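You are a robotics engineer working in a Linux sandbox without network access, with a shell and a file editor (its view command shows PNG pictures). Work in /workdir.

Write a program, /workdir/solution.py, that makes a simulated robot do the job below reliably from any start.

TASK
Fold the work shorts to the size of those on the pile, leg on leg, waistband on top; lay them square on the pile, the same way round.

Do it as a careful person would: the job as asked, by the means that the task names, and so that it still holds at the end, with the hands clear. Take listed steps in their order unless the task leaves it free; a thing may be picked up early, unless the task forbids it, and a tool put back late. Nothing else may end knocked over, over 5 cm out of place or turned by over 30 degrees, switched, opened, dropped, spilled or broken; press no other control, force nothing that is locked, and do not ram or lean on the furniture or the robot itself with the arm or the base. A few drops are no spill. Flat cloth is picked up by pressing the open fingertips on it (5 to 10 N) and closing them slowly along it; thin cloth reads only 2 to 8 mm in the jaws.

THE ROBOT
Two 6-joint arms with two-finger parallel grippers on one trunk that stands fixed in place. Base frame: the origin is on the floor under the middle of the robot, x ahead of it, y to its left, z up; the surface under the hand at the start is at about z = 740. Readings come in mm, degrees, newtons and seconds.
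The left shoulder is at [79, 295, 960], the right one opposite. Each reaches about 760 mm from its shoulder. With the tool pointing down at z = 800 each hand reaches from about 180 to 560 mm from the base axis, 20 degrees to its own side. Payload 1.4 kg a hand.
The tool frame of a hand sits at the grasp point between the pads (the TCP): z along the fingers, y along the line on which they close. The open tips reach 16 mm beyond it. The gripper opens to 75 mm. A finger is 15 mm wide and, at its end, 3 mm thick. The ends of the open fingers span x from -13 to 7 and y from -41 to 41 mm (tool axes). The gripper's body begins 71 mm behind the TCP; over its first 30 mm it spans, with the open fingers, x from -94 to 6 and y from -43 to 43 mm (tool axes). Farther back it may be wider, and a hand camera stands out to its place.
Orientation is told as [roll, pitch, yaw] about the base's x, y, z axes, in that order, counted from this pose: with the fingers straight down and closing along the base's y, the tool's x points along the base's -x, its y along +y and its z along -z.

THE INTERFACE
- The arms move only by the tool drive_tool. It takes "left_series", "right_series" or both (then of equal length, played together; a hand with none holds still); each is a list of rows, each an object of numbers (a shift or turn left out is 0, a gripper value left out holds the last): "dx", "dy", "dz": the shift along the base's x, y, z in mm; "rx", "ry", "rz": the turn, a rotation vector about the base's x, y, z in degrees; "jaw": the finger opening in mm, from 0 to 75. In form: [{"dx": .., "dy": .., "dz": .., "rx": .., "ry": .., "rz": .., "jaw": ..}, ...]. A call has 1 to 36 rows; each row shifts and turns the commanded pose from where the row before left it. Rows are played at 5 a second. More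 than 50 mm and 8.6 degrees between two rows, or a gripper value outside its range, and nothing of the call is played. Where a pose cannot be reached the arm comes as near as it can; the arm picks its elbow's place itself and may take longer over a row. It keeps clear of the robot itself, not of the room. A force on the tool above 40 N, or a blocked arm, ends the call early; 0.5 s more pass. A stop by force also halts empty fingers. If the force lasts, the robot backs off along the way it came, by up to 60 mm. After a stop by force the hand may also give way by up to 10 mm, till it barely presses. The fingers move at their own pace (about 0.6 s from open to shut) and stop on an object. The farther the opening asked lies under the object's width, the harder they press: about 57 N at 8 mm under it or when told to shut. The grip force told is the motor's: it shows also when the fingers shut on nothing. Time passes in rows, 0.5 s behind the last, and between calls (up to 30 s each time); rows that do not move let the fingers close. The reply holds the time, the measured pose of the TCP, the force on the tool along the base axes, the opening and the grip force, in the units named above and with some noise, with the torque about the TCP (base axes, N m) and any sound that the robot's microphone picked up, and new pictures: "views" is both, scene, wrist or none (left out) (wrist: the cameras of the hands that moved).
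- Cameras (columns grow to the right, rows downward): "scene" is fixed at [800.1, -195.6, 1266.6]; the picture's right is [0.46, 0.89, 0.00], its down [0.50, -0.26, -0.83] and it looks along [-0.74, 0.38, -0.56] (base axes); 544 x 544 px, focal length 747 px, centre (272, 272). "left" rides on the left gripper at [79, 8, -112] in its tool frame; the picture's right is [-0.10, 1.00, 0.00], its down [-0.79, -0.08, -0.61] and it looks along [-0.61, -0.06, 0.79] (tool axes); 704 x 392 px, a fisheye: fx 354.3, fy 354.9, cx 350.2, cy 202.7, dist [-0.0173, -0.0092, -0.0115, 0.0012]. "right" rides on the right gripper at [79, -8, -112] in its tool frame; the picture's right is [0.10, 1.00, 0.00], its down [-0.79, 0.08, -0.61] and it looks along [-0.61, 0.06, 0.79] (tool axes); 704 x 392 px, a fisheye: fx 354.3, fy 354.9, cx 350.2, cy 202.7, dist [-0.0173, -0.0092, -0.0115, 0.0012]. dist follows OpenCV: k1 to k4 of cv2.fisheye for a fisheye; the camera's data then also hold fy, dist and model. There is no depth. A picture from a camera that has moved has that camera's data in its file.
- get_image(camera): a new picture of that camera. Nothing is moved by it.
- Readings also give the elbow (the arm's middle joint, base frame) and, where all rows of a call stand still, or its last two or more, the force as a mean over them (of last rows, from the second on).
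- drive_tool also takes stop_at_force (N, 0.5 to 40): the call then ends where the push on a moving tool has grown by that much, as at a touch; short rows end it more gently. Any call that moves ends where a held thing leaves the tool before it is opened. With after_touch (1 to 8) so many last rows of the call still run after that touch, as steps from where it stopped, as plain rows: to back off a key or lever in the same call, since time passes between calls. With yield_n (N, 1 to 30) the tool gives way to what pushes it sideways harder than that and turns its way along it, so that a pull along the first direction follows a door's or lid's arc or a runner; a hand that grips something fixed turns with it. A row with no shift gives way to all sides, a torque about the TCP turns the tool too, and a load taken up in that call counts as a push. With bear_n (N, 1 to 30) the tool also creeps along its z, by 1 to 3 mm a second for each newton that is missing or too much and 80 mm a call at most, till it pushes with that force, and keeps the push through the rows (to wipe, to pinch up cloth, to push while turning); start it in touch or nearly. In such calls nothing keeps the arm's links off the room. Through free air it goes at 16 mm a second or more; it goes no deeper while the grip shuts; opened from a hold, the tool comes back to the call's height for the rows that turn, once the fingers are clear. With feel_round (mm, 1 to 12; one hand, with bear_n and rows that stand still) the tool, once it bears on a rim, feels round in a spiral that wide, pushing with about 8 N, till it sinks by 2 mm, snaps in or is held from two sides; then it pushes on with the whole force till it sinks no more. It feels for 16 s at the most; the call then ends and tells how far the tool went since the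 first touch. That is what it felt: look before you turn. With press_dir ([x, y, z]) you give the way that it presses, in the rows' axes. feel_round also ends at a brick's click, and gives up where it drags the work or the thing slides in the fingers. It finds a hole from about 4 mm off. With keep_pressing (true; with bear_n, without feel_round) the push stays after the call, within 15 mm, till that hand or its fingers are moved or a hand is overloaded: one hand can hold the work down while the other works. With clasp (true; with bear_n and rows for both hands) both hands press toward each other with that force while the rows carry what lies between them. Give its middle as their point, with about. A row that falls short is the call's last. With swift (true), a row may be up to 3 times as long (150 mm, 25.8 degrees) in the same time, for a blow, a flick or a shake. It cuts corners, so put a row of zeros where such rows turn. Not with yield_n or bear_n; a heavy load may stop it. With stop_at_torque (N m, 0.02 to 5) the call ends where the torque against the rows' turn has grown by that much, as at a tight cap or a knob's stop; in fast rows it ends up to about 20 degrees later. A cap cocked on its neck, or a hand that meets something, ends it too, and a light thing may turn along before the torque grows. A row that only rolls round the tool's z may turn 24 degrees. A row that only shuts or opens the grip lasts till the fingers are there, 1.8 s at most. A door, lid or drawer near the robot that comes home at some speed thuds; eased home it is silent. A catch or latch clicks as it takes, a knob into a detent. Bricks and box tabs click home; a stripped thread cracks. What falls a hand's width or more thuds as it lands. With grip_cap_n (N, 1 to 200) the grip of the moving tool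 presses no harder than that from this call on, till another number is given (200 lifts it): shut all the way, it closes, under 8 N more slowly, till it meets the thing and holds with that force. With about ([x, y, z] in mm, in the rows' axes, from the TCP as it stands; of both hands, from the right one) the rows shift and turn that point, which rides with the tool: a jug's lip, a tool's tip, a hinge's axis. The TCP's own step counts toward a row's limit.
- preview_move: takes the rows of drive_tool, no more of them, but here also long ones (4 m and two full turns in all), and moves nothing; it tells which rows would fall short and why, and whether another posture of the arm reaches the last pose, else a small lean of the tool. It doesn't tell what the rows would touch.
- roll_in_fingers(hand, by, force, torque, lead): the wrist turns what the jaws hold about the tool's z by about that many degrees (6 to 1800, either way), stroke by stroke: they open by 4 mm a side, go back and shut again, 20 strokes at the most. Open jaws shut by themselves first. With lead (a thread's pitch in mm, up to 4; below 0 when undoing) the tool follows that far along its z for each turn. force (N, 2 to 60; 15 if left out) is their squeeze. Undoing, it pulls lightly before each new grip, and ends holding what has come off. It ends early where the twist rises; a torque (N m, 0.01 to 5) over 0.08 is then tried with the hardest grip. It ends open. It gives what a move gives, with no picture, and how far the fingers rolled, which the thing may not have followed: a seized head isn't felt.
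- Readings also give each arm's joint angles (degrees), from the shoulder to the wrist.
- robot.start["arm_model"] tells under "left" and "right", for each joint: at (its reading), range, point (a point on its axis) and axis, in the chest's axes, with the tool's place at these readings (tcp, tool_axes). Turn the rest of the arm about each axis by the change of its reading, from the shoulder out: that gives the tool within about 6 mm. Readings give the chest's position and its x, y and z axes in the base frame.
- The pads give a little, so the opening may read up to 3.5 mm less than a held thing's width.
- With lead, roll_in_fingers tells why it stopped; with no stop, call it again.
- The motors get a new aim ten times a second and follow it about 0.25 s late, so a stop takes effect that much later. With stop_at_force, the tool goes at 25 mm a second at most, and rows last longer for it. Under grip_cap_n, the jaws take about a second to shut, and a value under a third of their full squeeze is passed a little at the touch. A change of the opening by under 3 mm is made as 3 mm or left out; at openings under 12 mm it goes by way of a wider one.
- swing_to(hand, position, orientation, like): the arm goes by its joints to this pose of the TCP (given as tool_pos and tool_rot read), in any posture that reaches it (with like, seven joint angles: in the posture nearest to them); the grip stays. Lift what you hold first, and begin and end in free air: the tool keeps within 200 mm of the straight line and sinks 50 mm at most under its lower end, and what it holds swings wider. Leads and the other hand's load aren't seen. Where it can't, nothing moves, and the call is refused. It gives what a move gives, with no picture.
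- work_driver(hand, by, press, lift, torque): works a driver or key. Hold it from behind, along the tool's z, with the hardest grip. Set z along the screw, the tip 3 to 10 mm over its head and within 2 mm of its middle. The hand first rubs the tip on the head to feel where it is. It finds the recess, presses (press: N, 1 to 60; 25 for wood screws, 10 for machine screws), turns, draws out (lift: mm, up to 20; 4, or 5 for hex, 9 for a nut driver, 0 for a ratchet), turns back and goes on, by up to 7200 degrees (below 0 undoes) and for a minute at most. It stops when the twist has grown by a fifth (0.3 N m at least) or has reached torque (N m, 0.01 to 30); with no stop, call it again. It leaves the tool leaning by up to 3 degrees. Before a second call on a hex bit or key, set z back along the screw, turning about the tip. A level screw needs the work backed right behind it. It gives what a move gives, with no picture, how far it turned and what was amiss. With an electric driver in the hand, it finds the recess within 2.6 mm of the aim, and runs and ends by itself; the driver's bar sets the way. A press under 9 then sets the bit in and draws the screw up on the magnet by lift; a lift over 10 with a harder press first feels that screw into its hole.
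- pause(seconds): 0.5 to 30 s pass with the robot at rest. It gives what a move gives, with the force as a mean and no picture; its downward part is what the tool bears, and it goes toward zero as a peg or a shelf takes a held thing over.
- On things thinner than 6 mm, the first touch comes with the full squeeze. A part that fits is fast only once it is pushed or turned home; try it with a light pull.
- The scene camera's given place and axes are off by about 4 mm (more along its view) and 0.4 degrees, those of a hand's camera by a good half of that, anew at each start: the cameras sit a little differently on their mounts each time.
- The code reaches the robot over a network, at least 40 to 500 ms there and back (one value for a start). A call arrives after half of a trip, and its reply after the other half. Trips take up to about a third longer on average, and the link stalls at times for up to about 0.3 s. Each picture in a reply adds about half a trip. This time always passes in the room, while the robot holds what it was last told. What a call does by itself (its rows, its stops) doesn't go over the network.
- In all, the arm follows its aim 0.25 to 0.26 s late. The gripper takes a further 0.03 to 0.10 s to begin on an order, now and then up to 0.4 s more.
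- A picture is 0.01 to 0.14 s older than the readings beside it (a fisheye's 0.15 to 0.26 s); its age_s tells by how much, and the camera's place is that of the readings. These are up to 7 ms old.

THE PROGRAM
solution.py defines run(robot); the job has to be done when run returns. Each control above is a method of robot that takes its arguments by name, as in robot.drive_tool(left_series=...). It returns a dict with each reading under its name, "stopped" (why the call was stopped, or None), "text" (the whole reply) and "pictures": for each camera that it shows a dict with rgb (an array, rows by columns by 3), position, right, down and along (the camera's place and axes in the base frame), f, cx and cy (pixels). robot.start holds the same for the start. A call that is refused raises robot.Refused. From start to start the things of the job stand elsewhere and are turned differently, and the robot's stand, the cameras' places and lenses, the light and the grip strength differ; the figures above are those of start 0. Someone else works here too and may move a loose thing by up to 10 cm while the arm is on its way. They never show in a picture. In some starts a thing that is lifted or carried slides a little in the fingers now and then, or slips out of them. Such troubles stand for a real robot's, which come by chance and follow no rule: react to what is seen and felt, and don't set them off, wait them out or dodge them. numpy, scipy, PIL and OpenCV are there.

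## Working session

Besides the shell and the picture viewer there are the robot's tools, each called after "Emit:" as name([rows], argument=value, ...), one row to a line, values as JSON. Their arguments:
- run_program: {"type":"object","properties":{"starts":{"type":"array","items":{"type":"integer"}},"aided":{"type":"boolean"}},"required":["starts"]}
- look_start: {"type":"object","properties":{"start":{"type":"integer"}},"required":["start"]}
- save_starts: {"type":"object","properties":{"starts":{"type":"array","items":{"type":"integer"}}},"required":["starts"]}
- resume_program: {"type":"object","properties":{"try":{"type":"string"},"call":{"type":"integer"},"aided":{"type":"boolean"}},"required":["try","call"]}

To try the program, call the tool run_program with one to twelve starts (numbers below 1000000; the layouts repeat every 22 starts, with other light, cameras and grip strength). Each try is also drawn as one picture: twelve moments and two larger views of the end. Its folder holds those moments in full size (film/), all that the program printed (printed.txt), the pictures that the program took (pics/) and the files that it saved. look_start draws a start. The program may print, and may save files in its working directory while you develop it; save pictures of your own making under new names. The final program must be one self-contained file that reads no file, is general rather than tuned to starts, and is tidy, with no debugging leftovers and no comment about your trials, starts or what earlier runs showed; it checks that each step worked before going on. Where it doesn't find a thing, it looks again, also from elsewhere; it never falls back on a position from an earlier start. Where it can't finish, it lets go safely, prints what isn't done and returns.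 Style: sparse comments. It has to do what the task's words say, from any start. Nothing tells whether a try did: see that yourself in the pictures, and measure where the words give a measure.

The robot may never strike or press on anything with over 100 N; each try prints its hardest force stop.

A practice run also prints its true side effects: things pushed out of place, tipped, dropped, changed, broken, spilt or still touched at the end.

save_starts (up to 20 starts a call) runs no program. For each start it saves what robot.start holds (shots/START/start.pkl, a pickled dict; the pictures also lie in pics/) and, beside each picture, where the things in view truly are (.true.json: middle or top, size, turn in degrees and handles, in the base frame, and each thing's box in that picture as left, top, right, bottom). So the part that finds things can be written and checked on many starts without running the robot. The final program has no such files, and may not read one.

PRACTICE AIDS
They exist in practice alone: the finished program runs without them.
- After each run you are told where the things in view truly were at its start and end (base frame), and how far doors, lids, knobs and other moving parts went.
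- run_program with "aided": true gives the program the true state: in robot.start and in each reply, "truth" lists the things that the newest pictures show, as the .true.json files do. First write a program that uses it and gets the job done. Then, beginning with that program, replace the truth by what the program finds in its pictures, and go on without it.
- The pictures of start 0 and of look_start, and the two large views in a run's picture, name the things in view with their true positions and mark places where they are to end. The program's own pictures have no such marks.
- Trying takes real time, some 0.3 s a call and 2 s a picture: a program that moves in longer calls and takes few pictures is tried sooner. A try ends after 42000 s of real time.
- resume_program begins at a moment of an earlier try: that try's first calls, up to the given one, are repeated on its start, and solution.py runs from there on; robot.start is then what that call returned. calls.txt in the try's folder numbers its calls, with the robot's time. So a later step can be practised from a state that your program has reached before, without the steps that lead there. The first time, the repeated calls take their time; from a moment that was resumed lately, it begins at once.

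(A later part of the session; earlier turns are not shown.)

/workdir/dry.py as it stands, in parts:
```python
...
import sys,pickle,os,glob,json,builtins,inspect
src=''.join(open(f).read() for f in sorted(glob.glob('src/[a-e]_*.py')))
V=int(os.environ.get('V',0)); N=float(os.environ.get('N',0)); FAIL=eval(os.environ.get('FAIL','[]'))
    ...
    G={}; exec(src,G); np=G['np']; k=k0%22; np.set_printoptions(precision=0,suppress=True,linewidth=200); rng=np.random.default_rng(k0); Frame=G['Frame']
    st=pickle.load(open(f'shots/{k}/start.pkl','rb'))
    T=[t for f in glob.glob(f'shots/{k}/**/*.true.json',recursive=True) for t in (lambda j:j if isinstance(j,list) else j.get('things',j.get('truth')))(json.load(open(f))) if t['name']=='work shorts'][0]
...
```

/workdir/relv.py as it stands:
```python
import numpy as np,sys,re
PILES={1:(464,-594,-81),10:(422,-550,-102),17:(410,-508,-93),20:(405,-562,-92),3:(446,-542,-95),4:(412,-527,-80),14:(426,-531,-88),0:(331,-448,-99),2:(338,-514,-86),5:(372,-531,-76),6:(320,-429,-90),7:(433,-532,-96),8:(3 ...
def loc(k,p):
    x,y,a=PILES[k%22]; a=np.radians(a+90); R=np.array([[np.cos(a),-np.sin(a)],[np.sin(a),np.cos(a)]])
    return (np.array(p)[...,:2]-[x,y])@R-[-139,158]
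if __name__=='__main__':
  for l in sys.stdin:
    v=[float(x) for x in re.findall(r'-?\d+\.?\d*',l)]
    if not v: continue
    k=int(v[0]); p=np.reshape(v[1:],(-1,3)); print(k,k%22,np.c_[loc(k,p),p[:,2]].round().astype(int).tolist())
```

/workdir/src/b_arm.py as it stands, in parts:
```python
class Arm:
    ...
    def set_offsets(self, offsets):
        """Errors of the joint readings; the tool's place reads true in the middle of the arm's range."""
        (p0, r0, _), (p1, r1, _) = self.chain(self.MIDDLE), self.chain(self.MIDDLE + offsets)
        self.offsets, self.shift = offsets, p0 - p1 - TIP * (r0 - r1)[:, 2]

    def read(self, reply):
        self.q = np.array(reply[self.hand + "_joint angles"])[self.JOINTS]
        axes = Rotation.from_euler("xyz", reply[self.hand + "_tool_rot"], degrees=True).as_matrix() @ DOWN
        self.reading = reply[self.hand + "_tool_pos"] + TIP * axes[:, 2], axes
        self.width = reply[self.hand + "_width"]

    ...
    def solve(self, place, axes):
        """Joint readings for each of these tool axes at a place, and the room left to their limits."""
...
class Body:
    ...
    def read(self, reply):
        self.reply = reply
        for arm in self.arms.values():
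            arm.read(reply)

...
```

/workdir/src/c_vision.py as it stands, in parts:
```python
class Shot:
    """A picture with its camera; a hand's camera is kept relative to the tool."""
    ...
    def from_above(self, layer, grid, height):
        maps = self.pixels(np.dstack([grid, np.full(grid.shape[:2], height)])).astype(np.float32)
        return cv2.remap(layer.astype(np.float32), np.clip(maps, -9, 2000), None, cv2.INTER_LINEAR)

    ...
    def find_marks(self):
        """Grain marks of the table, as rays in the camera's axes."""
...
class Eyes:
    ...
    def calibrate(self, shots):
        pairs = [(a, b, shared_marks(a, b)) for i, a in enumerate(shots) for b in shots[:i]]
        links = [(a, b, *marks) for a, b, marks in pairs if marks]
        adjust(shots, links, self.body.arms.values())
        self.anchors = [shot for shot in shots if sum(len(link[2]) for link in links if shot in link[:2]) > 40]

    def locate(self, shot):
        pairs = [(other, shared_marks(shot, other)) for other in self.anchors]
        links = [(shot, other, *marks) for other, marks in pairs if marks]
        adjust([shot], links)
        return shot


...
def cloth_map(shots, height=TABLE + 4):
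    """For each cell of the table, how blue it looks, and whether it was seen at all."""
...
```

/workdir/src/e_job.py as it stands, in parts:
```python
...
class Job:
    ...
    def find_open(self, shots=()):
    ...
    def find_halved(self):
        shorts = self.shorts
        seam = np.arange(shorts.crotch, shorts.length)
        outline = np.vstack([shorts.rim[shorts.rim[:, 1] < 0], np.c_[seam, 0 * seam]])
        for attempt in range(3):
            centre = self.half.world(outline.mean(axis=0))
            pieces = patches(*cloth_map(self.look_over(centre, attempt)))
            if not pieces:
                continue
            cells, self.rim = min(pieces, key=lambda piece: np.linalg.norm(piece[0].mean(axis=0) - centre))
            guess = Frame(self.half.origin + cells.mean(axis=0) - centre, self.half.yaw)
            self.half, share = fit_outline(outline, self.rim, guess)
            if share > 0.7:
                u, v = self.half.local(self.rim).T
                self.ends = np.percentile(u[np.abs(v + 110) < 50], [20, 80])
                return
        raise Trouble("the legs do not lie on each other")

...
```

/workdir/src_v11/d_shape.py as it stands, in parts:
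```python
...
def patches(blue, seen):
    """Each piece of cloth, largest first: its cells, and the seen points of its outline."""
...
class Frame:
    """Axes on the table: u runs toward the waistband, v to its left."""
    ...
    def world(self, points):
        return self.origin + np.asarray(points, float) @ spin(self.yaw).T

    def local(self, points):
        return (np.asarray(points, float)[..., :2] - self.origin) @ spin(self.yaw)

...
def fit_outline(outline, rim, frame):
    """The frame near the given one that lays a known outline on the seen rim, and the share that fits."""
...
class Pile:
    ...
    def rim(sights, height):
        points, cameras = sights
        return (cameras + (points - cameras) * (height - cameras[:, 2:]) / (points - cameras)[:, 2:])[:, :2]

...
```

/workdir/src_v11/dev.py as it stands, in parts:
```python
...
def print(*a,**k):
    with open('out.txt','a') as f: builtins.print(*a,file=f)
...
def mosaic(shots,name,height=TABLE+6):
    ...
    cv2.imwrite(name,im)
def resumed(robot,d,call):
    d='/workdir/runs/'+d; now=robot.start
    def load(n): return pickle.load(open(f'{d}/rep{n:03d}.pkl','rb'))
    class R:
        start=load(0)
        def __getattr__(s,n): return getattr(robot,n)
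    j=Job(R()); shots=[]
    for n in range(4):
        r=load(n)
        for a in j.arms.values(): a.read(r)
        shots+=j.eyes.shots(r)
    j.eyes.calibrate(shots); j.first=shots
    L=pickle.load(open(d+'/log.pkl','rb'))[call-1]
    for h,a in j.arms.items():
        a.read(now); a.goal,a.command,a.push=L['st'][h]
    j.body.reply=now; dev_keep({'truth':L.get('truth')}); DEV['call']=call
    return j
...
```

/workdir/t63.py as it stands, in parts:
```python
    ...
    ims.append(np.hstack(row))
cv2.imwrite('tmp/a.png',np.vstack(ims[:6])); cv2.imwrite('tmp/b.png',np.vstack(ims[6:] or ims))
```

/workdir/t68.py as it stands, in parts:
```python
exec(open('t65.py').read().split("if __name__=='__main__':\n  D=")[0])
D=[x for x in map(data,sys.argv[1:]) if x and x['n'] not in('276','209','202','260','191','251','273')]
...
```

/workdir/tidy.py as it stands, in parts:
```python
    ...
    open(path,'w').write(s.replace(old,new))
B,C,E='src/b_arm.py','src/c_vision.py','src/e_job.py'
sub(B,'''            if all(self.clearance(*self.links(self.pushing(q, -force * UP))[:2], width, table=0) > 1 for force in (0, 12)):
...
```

Emit:
run_program(starts=[375,380,381,386,387,388,389,390,391,392,393,394])

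```text
start 375: the program ran to its end; ended at 265 s after 88 calls; force stops 0; side effects: none; picture: runs/044_start375/film.png
truly, at the start (base frame, mm): work shorts middle [478.0, -70.0, 743.0], its own corners (two of the hem, then the upper outer ends) [[240.0, 247.0, 747.0], [240.0, -387.0, 746.0], [720.0, -268.0, 747.0], [719.0, 125.0, 751.0]], the middle of its top edge [720.0, -70.0, 742.0], 100% lying open; folded work shorts middle [464.0, -594.0, 764.0], turned -81.0 degrees; folded work shorts middle [469.0, -587.0, 748.0], turned -84.0 degrees
truly, at the end (base frame, mm): work shorts middle [450.0, -583.0, 782.0], its own corners (two of the hem, then the upper outer ends) [[549.0, -744.0, 776.0], [529.0, -748.0, 771.0], [605.0, -609.0, 793.0], [607.0, -608.0, 776.0]], the middle of its top edge [576.0, -430.0, 777.0], 31% lying open
The shorts are folded and lie on the pile.

start 380: the program ran to its end; ended at 223 s after 70 calls; force stops 0; side effects: none; picture: runs/044_start380/film.png
truly, at the start (base frame, mm): work shorts middle [428.0, 80.0, 743.0], its own corners (two of the hem, then the upper outer ends) [[190.0, 397.0, 747.0], [190.0, -237.0, 746.0], [670.0, -118.0, 747.0], [669.0, 275.0, 751.0]], the middle of its top edge [670.0, 80.0, 742.0], 100% lying open; folded work shorts middle [320.0, -429.0, 764.0], turned -90.0 degrees; folded work shorts middle [326.0, -423.0, 748.0], turned -93.0 degrees
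truly, at the end (base frame, mm): work shorts middle [304.0, -405.0, 782.0], its own corners (two of the hem, then the upper outer ends) [[390.0, -576.0, 780.0], [370.0, -584.0, 773.0], [455.0, -449.0, 797.0], [452.0, -444.0, 775.0]], the middle of its top edge [446.0, -267.0, 781.0], 31% lying open; folded work shorts middle [320.0, -429.0, 764.0], turned -90.0 degrees; folded work shorts middle [326.0, -423.0, 748.0], turned -93.0 degrees
The shorts are folded and lie on the pile.

start 381: the program ran to its end; ended at 218 s after 71 calls; force stops 0; side effects: none; picture: runs/044_start381/film.png
truly, at the start (base frame, mm): work shorts middle [428.0, -20.0, 743.0], its own corners (two of the hem, then the upper outer ends) [[190.0, 297.0, 747.0], [190.0, -337.0, 746.0], [670.0, -218.0, 747.0], [669.0, 175.0, 751.0]], the middle of its top edge [670.0, -20.0, 742.0], 100% lying open
truly, at the end (base frame, mm): work shorts middle [410.0, -505.0, 781.0], its own corners (two of the hem, then the upper outer ends) [[505.0, -657.0, 782.0], [481.0, -679.0, 775.0], [556.0, -576.0, 789.0], [544.0, -557.0, 774.0]], the middle of its top edge [558.0, -384.0, 788.0], 31% lying open; folded work shorts middle [433.0, -532.0, 764.0], turned -96.0 degrees; folded work shorts middle [439.0, -527.0, 748.0], turned -98.0 degrees
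The shorts are folded and lie on the pile.

start 386: the program ran to its end; ended at 121 s after 44 calls; force stops 0; side effects: none; picture: runs/044_start386/film.png
truly, at the start (base frame, mm): work shorts middle [428.0, 80.0, 743.0], its own corners (two of the hem, then the upper outer ends) [[190.0, 397.0, 747.0], [190.0, -237.0, 746.0], [670.0, -118.0, 747.0], [669.0, 275.0, 751.0]], the middle of its top edge [670.0, 80.0, 742.0], 100% lying open; folded work shorts middle [361.0, -455.0, 764.0], turned -94.0 degrees; folded work shorts middle [367.0, -449.0, 748.0], turned -96.0 degrees
truly, at the end (base frame, mm): work shorts middle [436.0, 102.0, 745.0], its own corners (two of the hem, then the upper outer ends) [[271.0, -141.0, 742.0], [274.0, -142.0, 750.0], [679.0, 131.0, 759.0], [676.0, 142.0, 745.0]], the middle of its top edge [607.0, 313.0, 749.0], 50% lying open; folded work shorts middle [361.0, -455.0, 764.0], turned -94.0 degrees; folded work shorts middle [367.0, -449.0, 748.0], turned -96.0 degrees
Not done: the shorts lie leg on leg but are not folded across or on the pile (the right hand cannot reach [670.  80. 744.]).

start 387: the program ran to its end; ended at 220 s after 72 calls; force stops 0; side effects: none; picture: runs/044_start387/film.png
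truly, at the start (base frame, mm): work shorts middle [428.0, -20.0, 743.0], its own corners (two of the hem, then the upper outer ends) [[190.0, 297.0, 747.0], [190.0, -337.0, 746.0], [670.0, -218.0, 747.0], [669.0, 175.0, 751.0]], the middle of its top edge [670.0, -20.0, 742.0], 100% lying open
truly, at the end (base frame, mm): work shorts middle [407.0, -508.0, 781.0], its own corners (two of the hem, then the upper outer ends) [[505.0, -670.0, 776.0], [494.0, -674.0, 773.0], [554.0, -553.0, 792.0], [556.0, -542.0, 776.0]], the middle of its top edge [533.0, -365.0, 783.0], 30% lying open; folded work shorts middle [429.0, -530.0, 764.0], turned -85.0 degrees; folded work shorts middle [434.0, -523.0, 748.0], turned -88.0 degrees
The shorts are folded and lie on the pile.

start 388: the program ran to its end; ended at 268 s after 89 calls; force stops 0; side effects: none; picture: runs/044_start388/film.png
truly, at the start (base frame, mm): work shorts middle [428.0, -20.0, 743.0], its own corners (two of the hem, then the upper outer ends) [[190.0, 297.0, 747.0], [190.0, -337.0, 746.0], [670.0, -218.0, 747.0], [669.0, 175.0, 751.0]], the middle of its top edge [670.0, -20.0, 742.0], 100% lying open
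truly, at the end (base frame, mm): work shorts middle [395.0, -514.0, 781.0], its own corners (two of the hem, then the upper outer ends) [[493.0, -665.0, 772.0], [468.0, -674.0, 773.0], [549.0, -557.0, 793.0], [546.0, -561.0, 778.0]], the middle of its top edge [534.0, -378.0, 777.0], 30% lying open; folded work shorts middle [426.0, -531.0, 764.0], turned -88.0 degrees; folded work shorts middle [432.0, -525.0, 748.0], turned -91.0 degrees
Once more: the left hand missed some of the cloth.
The shorts are folded and lie on the pile.

start 389: the program ran to its end; ended at 203 s after 70 calls; force stops 0; side effects: none; picture: runs/044_start389/film.png
truly, at the start (base frame, mm): work shorts middle [428.0, -20.0, 743.0], its own corners (two of the hem, then the upper outer ends) [[190.0, 297.0, 747.0], [190.0, -337.0, 746.0], [670.0, -218.0, 747.0], [669.0, 175.0, 751.0]], the middle of its top edge [670.0, -20.0, 742.0], 100% lying open; folded work shorts middle [315.0, -536.0, 764.0], turned -96.0 degrees; folded work shorts middle [321.0, -530.0, 748.0], turned -99.0 degrees
truly, at the end (base frame, mm): work shorts middle [298.0, -508.0, 781.0], its own corners (two of the hem, then the upper outer ends) [[384.0, -661.0, 773.0], [360.0, -685.0, 773.0], [438.0, -584.0, 789.0], [441.0, -562.0, 775.0]], the middle of its top edge [452.0, -394.0, 795.0], 31% lying open; folded work shorts middle [315.0, -536.0, 764.0], turned -96.0 degrees; folded work shorts middle [321.0, -531.0, 748.0], turned -99.0 degrees
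The shorts are folded and lie on the pile.

start 390: the program ran to its end; ended at 211 s after 74 calls; force stops 0; side effects: none; picture: runs/044_start390/film.png
truly, at the start (base frame, mm): work shorts middle [428.0, -20.0, 743.0], its own corners (two of the hem, then the upper outer ends) [[190.0, 297.0, 747.0], [190.0, -337.0, 746.0], [670.0, -218.0, 747.0], [669.0, 175.0, 751.0]], the middle of its top edge [670.0, -20.0, 742.0], 100% lying open; folded work shorts middle [318.0, -519.0, 764.0], turned -86.0 degrees; folded work shorts middle [323.0, -513.0, 748.0], turned -89.0 degrees
truly, at the end (base frame, mm): work shorts middle [309.0, -497.0, 783.0], its own corners (two of the hem, then the upper outer ends) [[404.0, -667.0, 782.0], [391.0, -663.0, 770.0], [456.0, -533.0, 798.0], [453.0, -531.0, 774.0]], the middle of its top edge [441.0, -356.0, 774.0], 31% lying open; folded work shorts middle [318.0, -520.0, 764.0], turned -86.0 degrees; folded work shorts middle [323.0, -513.0, 748.0], turned -89.0 degrees
The shorts are folded and lie on the pile.

start 391: the program ran to its end; ended at 273 s after 84 calls; force stops 0; side effects: none; picture: runs/044_start391/film.png
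truly, at the start (base frame, mm): work shorts middle [478.0, 30.0, 743.0], its own corners (two of the hem, then the upper outer ends) [[240.0, 347.0, 747.0], [240.0, -287.0, 746.0], [720.0, -168.0, 747.0], [719.0, 225.0, 751.0]], the middle of its top edge [720.0, 30.0, 742.0], 100% lying open; folded work shorts middle [410.0, -508.0, 764.0], turned -93.0 degrees
truly, at the end (base frame, mm): work shorts middle [390.0, -489.0, 781.0], its own corners (two of the hem, then the upper outer ends) [[461.0, -669.0, 784.0], [450.0, -653.0, 773.0], [539.0, -536.0, 790.0], [541.0, -554.0, 781.0]], the middle of its top edge [545.0, -368.0, 777.0], 32% lying open; folded work shorts middle [410.0, -508.0, 764.0], turned -92.0 degrees; folded work shorts middle [416.0, -502.0, 748.0], turned -95.0 degrees
The shorts are folded and lie on the pile.

start 392: the program ran to its end; ended at 273 s after 87 calls; force stops 0; side effects: none; picture: runs/044_start392/film.png
truly, at the start (base frame, mm): work shorts middle [428.0, -70.0, 743.0], its own corners (two of the hem, then the upper outer ends) [[190.0, 247.0, 747.0], [190.0, -387.0, 746.0], [670.0, -268.0, 747.0], [669.0, 125.0, 751.0]], the middle of its top edge [670.0, -70.0, 742.0], 100% lying open; folded work shorts middle [374.0, -576.0, 764.0], turned -91.0 degrees; folded work shorts middle [380.0, -570.0, 748.0], turned -94.0 degrees
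truly, at the end (base frame, mm): work shorts middle [359.0, -545.0, 781.0], its own corners (two of the hem, then the upper outer ends) [[454.0, -706.0, 786.0], [432.0, -718.0, 773.0], [501.0, -609.0, 789.0], [503.0, -584.0, 774.0]], the middle of its top edge [503.0, -419.0, 793.0], 31% lying open; folded work shorts middle [374.0, -577.0, 764.0], turned -91.0 degrees; folded work shorts middle [379.0, -571.0, 748.0], turned -94.0 degrees
The shorts are folded and lie on the pile.

start 393: the program ran to its end; ended at 211 s after 70 calls; force stops 0; side effects: none; picture: runs/044_start393/film.png
truly, at the start (base frame, mm): work shorts middle [428.0, -20.0, 743.0], its own corners (two of the hem, then the upper outer ends) [[190.0, 297.0, 747.0], [190.0, -337.0, 746.0], [670.0, -218.0, 747.0], [669.0, 175.0, 751.0]], the middle of its top edge [670.0, -20.0, 742.0], 100% lying open
truly, at the end (base frame, mm): work shorts middle [330.0, -520.0, 782.0], its own corners (two of the hem, then the upper outer ends) [[383.0, -706.0, 771.0], [366.0, -694.0, 773.0], [459.0, -600.0, 794.0], [457.0, -609.0, 776.0]], the middle of its top edge [502.0, -437.0, 776.0], 30% lying open; folded work shorts middle [350.0, -552.0, 764.0], turned -106.0 degrees; folded work shorts middle [357.0, -547.0, 748.0], turned -109.0 degrees
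The shorts are folded and lie on the pile.

start 394: the program ran to its end; ended at 216 s after 74 calls; force stops 0; side effects: none; picture: runs/044_start394/film.png
truly, at the start (base frame, mm): work shorts middle [428.0, -20.0, 743.0], its own corners (two of the hem, then the upper outer ends) [[190.0, 297.0, 747.0], [190.0, -337.0, 746.0], [670.0, -218.0, 747.0], [669.0, 175.0, 751.0]], the middle of its top edge [670.0, -20.0, 742.0], 100% lying open; folded work shorts middle [405.0, -562.0, 764.0], turned -92.0 degrees; folded work shorts middle [411.0, -557.0, 748.0], turned -94.0 degrees
truly, at the end (base frame, mm): work shorts middle [393.0, -546.0, 782.0], its own corners (two of the hem, then the upper outer ends) [[473.0, -719.0, 770.0], [446.0, -720.0, 773.0], [538.0, -601.0, 792.0], [536.0, -603.0, 775.0]], the middle of its top edge [542.0, -422.0, 776.0], 31% lying open; folded work shorts middle [405.0, -563.0, 764.0], turned -92.0 degrees; folded work shorts middle [410.0, -557.0, 748.0], turned -94.0 degrees
The shorts are folded and lie on the pile.
```

```bash
cd /workdir && cp solution.py solution_044.py && cp -r src src_v12 && python3 relv.py <<'EOF'
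375 [[549.0, -744.0, 776.0], [529.0, -748.0, 771.0], [605.0, -609.0, 793.0], [607.0, -608.0, 776.0]] [576.0, -430.0, 777.0]
380 [[390.0, -576.0, 780.0], [370.0, -584.0, 773.0], [455.0, -449.0, 797.0], [452.0, -444.0, 775.0]] [446.0, -267.0, 781.0]
381 [[505.0, -657.0, 782.0], [481.0, -679.0, 775.0], [556.0, -576.0, 789.0], [544.0, -557.0, 774.0]] [558.0, -384.0, 788.0]
387 [[505.0, -670.0, 776.0], [494.0, -674.0, 773.0], [554.0, -553.0, 792.0], [556.0, -542.0, 776.0]] [533.0, -365.0, 783.0]
388 [[493.0, -665.0, 772.0], [468.0, -674.0, 773.0], [549.0, -557.0, 793.0], [546.0, -561.0, 778.0]] [534.0, -378.0, 777.0]
389 [[384.0, -661.0, 773.0], [360.0, -685.0, 773.0], [438.0, -584.0, 789.0], [441.0, -562.0, 775.0]] [452.0, -394.0, 795.0]
390 [[404.0, -667.0, 782.0], [391.0, -663.0, 770.0], [456.0, -533.0, 798.0], [453.0, -531.0, 774.0]] [441.0, -356.0, 774.0]
391 [[461.0, -669.0, 784.0], [450.0, -653.0, 773.0], [539.0, -536.0, 790.0], [541.0, -554.0, 781.0]] [545.0, -368.0, 777.0]
392 [[454.0, -706.0, 786.0], [432.0, -718.0, 773.0], [501.0, -609.0, 789.0], [503.0, -584.0, 774.0]] [503.0, -419.0, 793.0]
393 [[383.0, -706.0, 771.0], [366.0, -694.0, 773.0], [459.0, -600.0, 794.0], [457.0, -609.0, 776.0]] [502.0, -437.0, 776.0]
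394 [[473.0, -719.0, 770.0], [446.0, -720.0, 773.0], [538.0, -601.0, 792.0], [536.0, -603.0, 775.0]] [542.0, -422.0, 776.0]
EOF
ls runs/044_start386 runs/044_start386/film runs/044_start386/pics; cat runs/044_start386/calls.txt | cut -c1-200
```

```text
375 1 [[199, -319, 776], [179, -320, 771], [276, -195, 793], [278, -194, 776], [275, -14, 777]]
380 6 [[209, -305, 780], [189, -313, 773], [274, -178, 797], [271, -173, 775], [265, 4, 781]]
381 7 [[224, -275, 782], [202, -299, 775], [266, -189, 789], [252, -171, 774], [248, 2, 788]]
387 13 [[202, -305, 776], [191, -308, 773], [261, -193, 792], [264, -182, 776], [257, -4, 783]]
388 14 [[201, -294, 772], [176, -302, 773], [261, -188, 793], [258, -192, 778], [252, -9, 777]]
389 15 [[221, -275, 773], [199, -301, 773], [266, -193, 789], [267, -171, 775], [260, -2, 795]]
390 16 [[215, -311, 782], [202, -306, 770], [276, -181, 798], [273, -178, 774], [273, -3, 774]]
391 17 [[198, -316, 784], [187, -301, 773], [269, -179, 790], [272, -197, 781], [266, -11, 777]]
392 18 [[221, -287, 786], [199, -299, 773], [267, -189, 789], [268, -164, 774], [265, 1, 793]]
393 19 [[213, -298, 771], [194, -291, 773], [257, -175, 794], [258, -184, 776], [254, -7, 776]]
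394 20 [[212, -313, 770], [185, -314, 773], [273, -192, 792], [271, -194, 775], [271, -13, 776]]
runs/044_start386:
calls.txt
film
film.png
pics
printed.txt
solution.py

runs/044_start386/film:
00_0s.png
01_16s.png
02_24s.png
03_35s.png
04_48s.png
05_55s.png
06_66s.png
07_78s.png
08_91s.png
09_101s.png
10_115s.png
11_121s.png

runs/044_start386/pics:
000_left.json
000_left.png
000_right.json
000_right.png
000_scene.json
000_scene.png
001_left.json
001_left.png
001_right.json
001_right.png
002_left.json
002_left.png
002_right.json
002_right.png
002_scene.json
002_scene.png
003_left.json
003_left.png
003_right.json
003_right.png
007_right.json
007_right.png
007_scene.json
007_scene.png
020_left.json
020_left.png
020_right.json
020_right.png
020_scene.json
020_scene.png
021_left.json
021_left.png
021_right.json
021_right.png
021_scene.json
021_scene.png
024_right.json
024_right.png
024_scene.json
024_scene.png
052_left.json
052_left.png
052_right.json
052_right.png
052_scene.json
052_scene.png
053_left.json
053_left.png
053_right.json
053_right.png
053_scene.json
053_scene.png
054_right.json
054_right.png
054_scene.json
054_scene.png
055_right.json
055_right.png
055_scene.json
055_scene.png
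1 4.7 s drive_tool
2 9.7 s drive_tool
3 15.5 s drive_tool
4 22.4 s drive_tool
5 23.8 s drive_tool
6 26.0 s drive_tool
7 26.8 s drive_tool
8 28.0 s drive_tool
9 29.2 s drive_tool
10 32.9 s drive_tool
11 34.1 s drive_tool
12 35.3 s drive_tool
13 36.6 s drive_tool
14 38.2 s drive_tool
15 39.7 s drive_tool
16 42.0 s drive_tool
17 47.6 s drive_tool
18 53.5 s drive_tool
19 54.9 s drive_tool
20 57.3 s drive_tool
21 58.1 s drive_tool
22 59.3 s drive_tool
23 60.5 s drive_tool
24 64.3 s drive_tool
25 65.5 s drive_tool
26 67.3 s drive_tool
27 69.9 s drive_tool
28 71.0 s drive_tool
29 71.8 s drive_tool
30 73.0 s drive_tool
31 74.2 s drive_tool
32 77.6 s drive_tool
33 79.2 s drive_tool
34 85.4 s drive_tool
35 87.5 s drive_tool
36 90.6 s drive_tool
37 94.2 s drive_tool
38 95.6 s drive_tool
39 97.9 s drive_tool
40 101.1 s drive_tool
41 106.3 s drive_tool
42 115.3 s drive_tool
43 118.4 s drive_tool
44 120.8 s drive_tool
```

View /workdir/runs/044_start386/film.png

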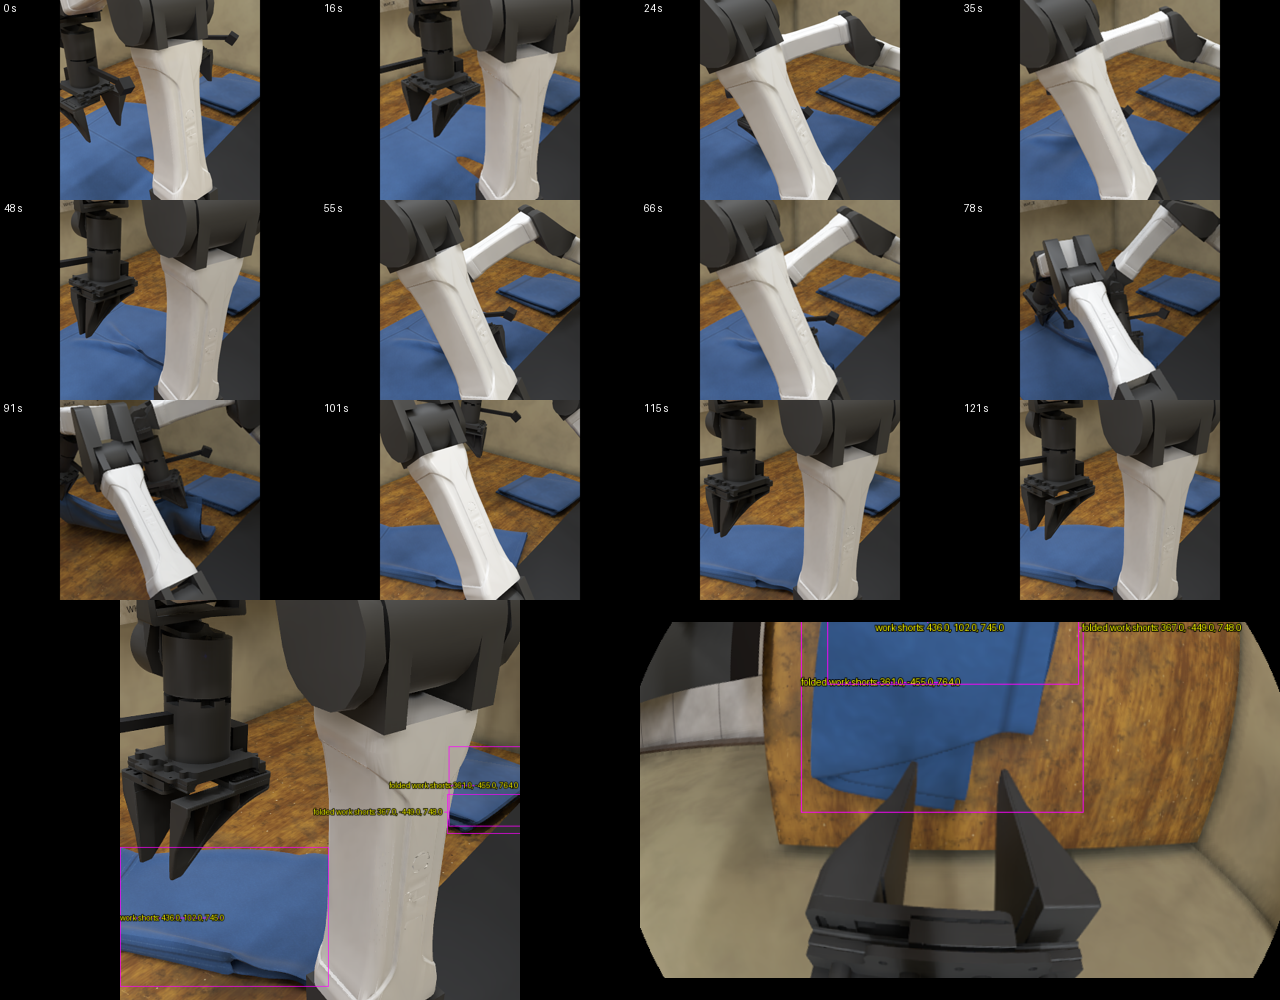

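```bash
cd /workdir && sed -n 1,46p src/dev.py; cat runs/044_start386/pics/052_left.json; cat mont.py
```

```text
import time, pickle, os, re, builtins
np.set_printoptions(precision=1,suppress=True,linewidth=200)
def print(*a,**k):
    with open('out.txt','a') as f: builtins.print(*a,file=f)
def which(): return int(re.search(r'start(\d+)',os.getcwd())[1])
DEV=dict(n=0,t0=time.time(),log=[],truth=None,pile=None,call=0)
def dev_keep(r,body=None):
    if r.get('pictures'):
        pickle.dump(dict(body.reply if body else {},**r),open(f"rep{DEV['call']:03d}.pkl",'wb'))
    for t in r.get('truth') or []:
        if t.get('name')=='work shorts': DEV['truth']=t; print('   T',np.int32(t['own_corners']).tolist(),'neck',np.int32(t['neck']),'top',t['top_z'],'open',t['lies_open'])
        elif t['centre'][2]>756: DEV['pile']=t
_drive=Body.drive; _init=Body.__init__
def dev_init(s,robot):
    _init(s,robot); dev_keep(robot.start)
def dev_drive(s,series,**o):
    st={h:(s.arms[h].goal.copy(),s.arms[h].command.copy(),s.arms[h].push.copy()) for h in HANDS}
    ok=_drive(s,series,**o); r=s.reply; DEV['call']+=1
    print(f"#{DEV['call']} t {r['t']} real {time.time()-DEV['t0']:.0f} rows {len(next(iter(series.values())))} gap {s.gap({h:a.q for h,a in s.arms.items()},max(a.width for a in s.arms.values())):.0f}",(r['stopped'] or '')[:150])
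    for h in series:
        a=s.arms[h]; p,R=a.pose(); g,G,_=a.true_chain(st[h][0])
        print(f"    {h[0]} {p} err{p-g}{turn_vector(R@G.T)} F{r[h+'_contact_force']} w{r[h+'_width']} g{r[h+'_finger_force']}")
    for l in r['text'].split('\n'):
        if 'reach' in l or 'sound' in l or 'heard' in l: print('    !!',l[:220])
    DEV['log'].append(dict({k:v for k,v in r.items() if k!='pictures'},st=st,series=series,o=o)); pickle.dump(DEV['log'],open('log.pkl','wb'))
    dev_keep(r)
    return ok
Body.drive=dev_drive; Body.__init__=dev_init
def final_look(j,poses):
    S=[]
    for g in poses:
        j.body.swing({h:j.arms[h].pose_like(*v,width=75) for h,v in g.items()},jaw={h:14 for h in g},views='both',rest=1); S+=j.look()
    return S
def mosaic(shots,name,height=TABLE+6):
    G=np.dstack(np.meshgrid(np.arange(850,100,-1.),np.arange(500,-850,-1.),indexing='ij'))
    acc=np.zeros(G.shape[:2]+(3,)); tot=np.zeros(G.shape[:2])
    for s in shots:
        clear=cv2.morphologyEx((s.cloth|s.wood).astype(np.uint8),cv2.MORPH_CLOSE,np.ones((11,11)))
        clear=cv2.erode(cv2.morphologyEx(clear,cv2.MORPH_OPEN,np.ones((9,9))),np.ones((5,5)))
        rise=s.place[2]-height; far=((G-s.place[:2])**2).sum(2)+rise**2
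        w=s.from_above(clear,G,height)*(rise**2/far)**14
        acc+=w[...,None]*s.from_above(s.rgb,G,height); tot+=w
    im=(acc/np.maximum(tot,1e-300)[...,None]).astype(np.uint8)[...,::-1].copy()
    for x in range(200,850,100):
        for y in range(-800,500,100): cv2.circle(im,(500-y,850-x),2,(0,255,255) if y else (0,0,255),-1)
    cv2.imwrite(name,im)
{"position": [379.3, 324.5, 1088.7], "right": [0.5266, 0.8417, 0.12], "down": [0.5578, -0.4486, 0.6982], "along": [0.6416, -0.3007, -0.7057], "f": 354.3, "cx": 350.2, "cy": 202.7, "fy": 354.9, "dist": [-0.0173, -0.0092, -0.0115, 0.0012], "model": "fisheye", "age_s": 0.217}import pickle, json, numpy as np, cv2, glob
for g in range(3):
    rows=[]
    for s in range(g*4,g*4+4):
        d=pickle.load(open(f'shots/{s}/start.pkl','rb'))
        p=d['pictures']
        sc=cv2.resize(p['scene']['rgb'],(392,392))
        rows.append(np.hstack([sc,p['right']['rgb'],p['left']['rgb']]))
        seen={}
        for f in glob.glob(f'shots/{s}/pics/*.true.json'):
            j=json.load(open(f))
            for t in (j if isinstance(j,list) else j['things']):
                t=dict(t); t.pop('box',None); seen[json.dumps(t)]=1
        print(s,d['left_tool_pos'],d['right_tool_pos'],d['chest position'],p['scene']['position'])
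        for k in seen: print('   ',k)
    cv2.imwrite(f'tmp/m{g}.png',np.vstack(rows)[:,:,::-1])
```

```bash
cd /workdir && cat > t70.py <<'EOF'
# replay an unaided run from its pics (no arm readings): pose of each shot adjusted freely
import sys,json,glob,pickle
src=''.join(open(f).read() for f in sorted(glob.glob('src/[a-e]_*.py')))
exec(src)
exec(open('src/dev.py').read().split('def mosaic')[1].split('def resume')[0].join(['def mosaic','']).split('\ndef ')[0])
np.set_printoptions(precision=1,suppress=True,linewidth=200)
def replay(d):
    k=int(d.split('start')[1])%22
    st=pickle.load(open(f'shots/{k}/start.pkl','rb'))
    class R: start=st
    job=Job(R)
    def shots(n):
        out=[]
        for f in sorted(glob.glob(f'{d}/pics/{n:03d}_*.json')):
            j=json.load(open(f)); j['rgb']=cv2.imread(f[:-4]+'png')[...,::-1].copy(); name=f.split('_')[-1][:-5]
            arm=job.arms.get(name)
            if arm:
                arm.read(st); s0=Shot(st['pictures'][name],arm)
                A=Rotation.from_matrix(np.array([j['right'],j['down'],j['along']]).T).as_matrix()
                tool=A@s0.mount[1].T; tip=np.array(j['position'])-tool@s0.mount[0]
                o=arm.offsets; arm.set_offsets(np.zeros(6)); arm.q=arm.solve(tip,tool)[0][0]; arm.set_offsets(o); arm.reading=tip,tool
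            s=Shot(j,arm); s.find_marks(); out.append(s)
        return out
    S=sum((shots(n) for n in range(4)),[])
    job.eyes.calibrate(S)
    return job,S,lambda *ns:[job.eyes.locate(s) for n in ns for s in shots(n)]
if __name__=='__main__':
    job,S,get=replay('runs/044_start386')
    print([a.offsets for a in job.arms.values()])
    job.shorts=None; job.find_open(S); shorts=job.shorts
    H=get(52,53); mosaic(H,'tmp/a.png')
    blue,seen=cloth_map(H)
    pieces=patches(blue,seen)
    half=Frame(Frame([245,110],26).world([-62,60]),21)
    seam=np.arange(shorts.crotch,shorts.length); outline=np.vstack([shorts.rim[shorts.rim[:,1]<0],np.c_[seam,0*seam]])
    centre=half.world(outline.mean(0)); cells,rim=min(pieces,key=lambda p:np.linalg.norm(p[0].mean(0)-centre))
    half,share=fit_outline(outline,rim,Frame(half.origin+cells.mean(0)-centre,half.yaw))
    u,v=half.local(rim).T; uu=u[np.abs(v+110)<50]
    print(half.origin,half.yaw,share,np.percentile(uu,[20,80]),(uu<240).sum(),(uu>240).sum())
    im=cv2.imread('tmp/a.png')
    for x,y in rim: cv2.circle(im,(int(500-y),int(850-x)),1,(0,0,255),-1)
    for x,y in half.world(outline): im[int(850-x),int(500-y)]=(0,255,0)
    cv2.imwrite('tmp/a.png',im)
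EOF
python3 t70.py
```

```text
[array([-0.4,  0. ,  0.6,  0.9,  0.1, -1.8]), array([ 0.6, -0.4, -2.2, 13.1, -1.9, -1.4])]
[165.7 150.3] 20.255094439521763 0.9975429975429976 [  4.2 479.5] 28 93
```

View /workdir/tmp/a.png

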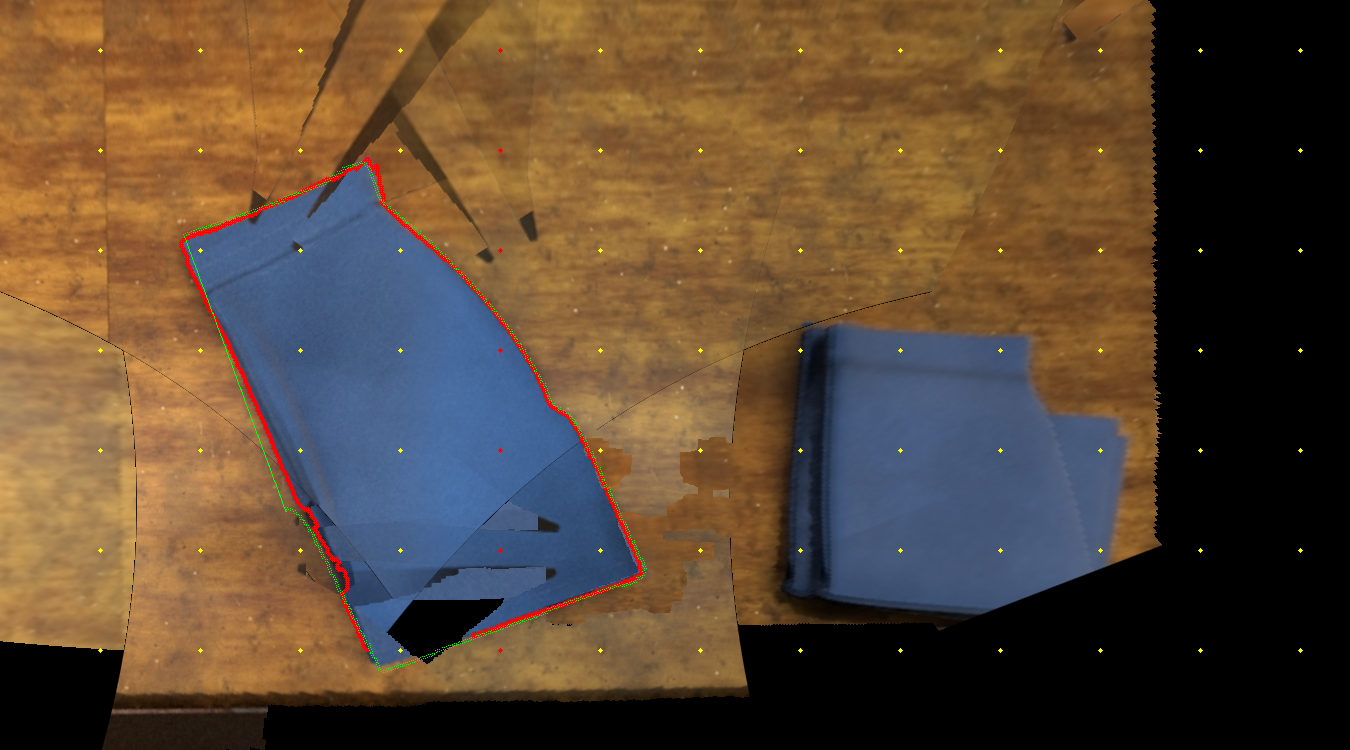

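```bash
cd /workdir && python3 - <<'EOF'
p='src/e_job.py'; s=open(p).read()
old='''                self.ends = np.percentile(u[np.abs(v + 110) < 50], [20, 80])
'''
new='''                u = np.r_[u[np.abs(v + 110) < 50], [0, shorts.length] * 8]
                self.ends = np.array([np.median(u[np.abs(u - end) < 80]) for end in (0, shorts.length)])
'''
assert old in s; open(p,'w').write(s.replace(old,new))
EOF
cat ends2.py
cat > ends3.py <<'EOF'
import sys
from multiprocessing import Pool
exec(open('t70.py').read().split("if __name__")[0])
from relv import PILES
def one(d):
    k=int(d.split('start')[1]); job,S,get=replay(d)
    ns=sorted({int(f.split('/')[-1][:3]) for f in glob.glob(d+'/pics/*_right.png')})[-2:]
    shots=[s for s in get(*ns) if s.arm is job.arms['right']]
    x,y,a=PILES[k%22]; Q=Frame(Frame([x,y],a+90).world([-139,158]),a+90)
    L=np.dstack(np.meshgrid(np.arange(340,-60,-1.),np.arange(60,-380,-1.),indexing='ij')); G=Q.world(L)
    h=780; acc=np.zeros(G.shape[:2]+(3,)); tot=np.zeros(G.shape[:2])
    for s in shots:
        clear=cv2.morphologyEx((s.cloth|s.wood).astype(np.uint8),cv2.MORPH_CLOSE,np.ones((11,11)))
        clear=cv2.erode(cv2.morphologyEx(clear,cv2.MORPH_OPEN,np.ones((9,9))),np.ones((5,5)))
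        rise=s.place[2]-h; far=((G-s.place[:2])**2).sum(2)+rise**2
        w=s.from_above(clear,G,h)*(rise**2/far)**14
        acc+=w[...,None]*s.from_above(s.rgb,G,h); tot+=w
    im=np.clip(1.25*acc/np.maximum(tot,1e-300)[...,None],0,255).astype(np.uint8)[...,::-1].copy()
    cv2.rectangle(im,(60,340-278),(60+317,340),(0,255,0),1); cv2.rectangle(im,(45,340-293),(75+317,355),(0,0,255),1)
    cv2.putText(im,f'{k} ({k%22})',(5,20),0,.6,(255,255,255),2)
    return im
if __name__=='__main__':
    ims=Pool(4).map(one,sys.argv[1:])
    while len(ims)%4: ims.append(0*ims[0])
    cv2.imwrite('tmp/a.png',np.vstack([np.hstack(ims[i:i+4]) for i in range(0,len(ims),4)]))
EOF
time python3 ends3.py runs/044_*
```

```text
exec(open('t42.py').read().split("if __name__=='__main__':\n for")[0])
import glob
ims=[]
for d in sys.argv[1:]:
    if not os.path.exists(d+'/end.png'): continue
    L=pickle.load(open(d+'/log.pkl','rb')); Q=pileQ(L); S=1.15
    u,v=np.meshgrid(330-np.arange(int(380*S))/S,45-np.arange(int(405*S))/S,indexing='ij')
    W=Q.world(np.dstack([u,v])); im=cv2.remap(cv2.imread(d+'/end.png'),np.float32(500-W[...,1]),np.float32(850-W[...,0]),cv2.INTER_LINEAR)
    im=np.clip(im*1.4,0,255).astype(np.uint8)
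    P=lambda p:(int((45-p[1])*S),int((330-p[0])*S))
    cv2.rectangle(im,P((0,0)),P((278,-317)),(0,255,0),1)
    t=[t for l in L for t in (l.get('truth') or []) if t['name']=='work shorts'][-1]
    for p,c in zip(Q.local(np.array(t['own_corners']+[t['neck']])),[(0,0,255),(0,160,255),(255,255,0),(255,0,255),(255,255,255)]): cv2.circle(im,P(p),3,c,-1)
    cv2.putText(im,d[14:]+' '+str(int(t['top_z'])),(5,15),0,.5,(0,255,255),1); ims.append(im)
while len(ims)%4: ims.append(ims[0]*0)
cv2.imwrite('tmp/a.png',np.vstack([np.hstack(ims[i:i+4]) for i in range(0,len(ims),4)]))
real	1m16.287s
user	2m7.246s
sys	0m22.735s
```

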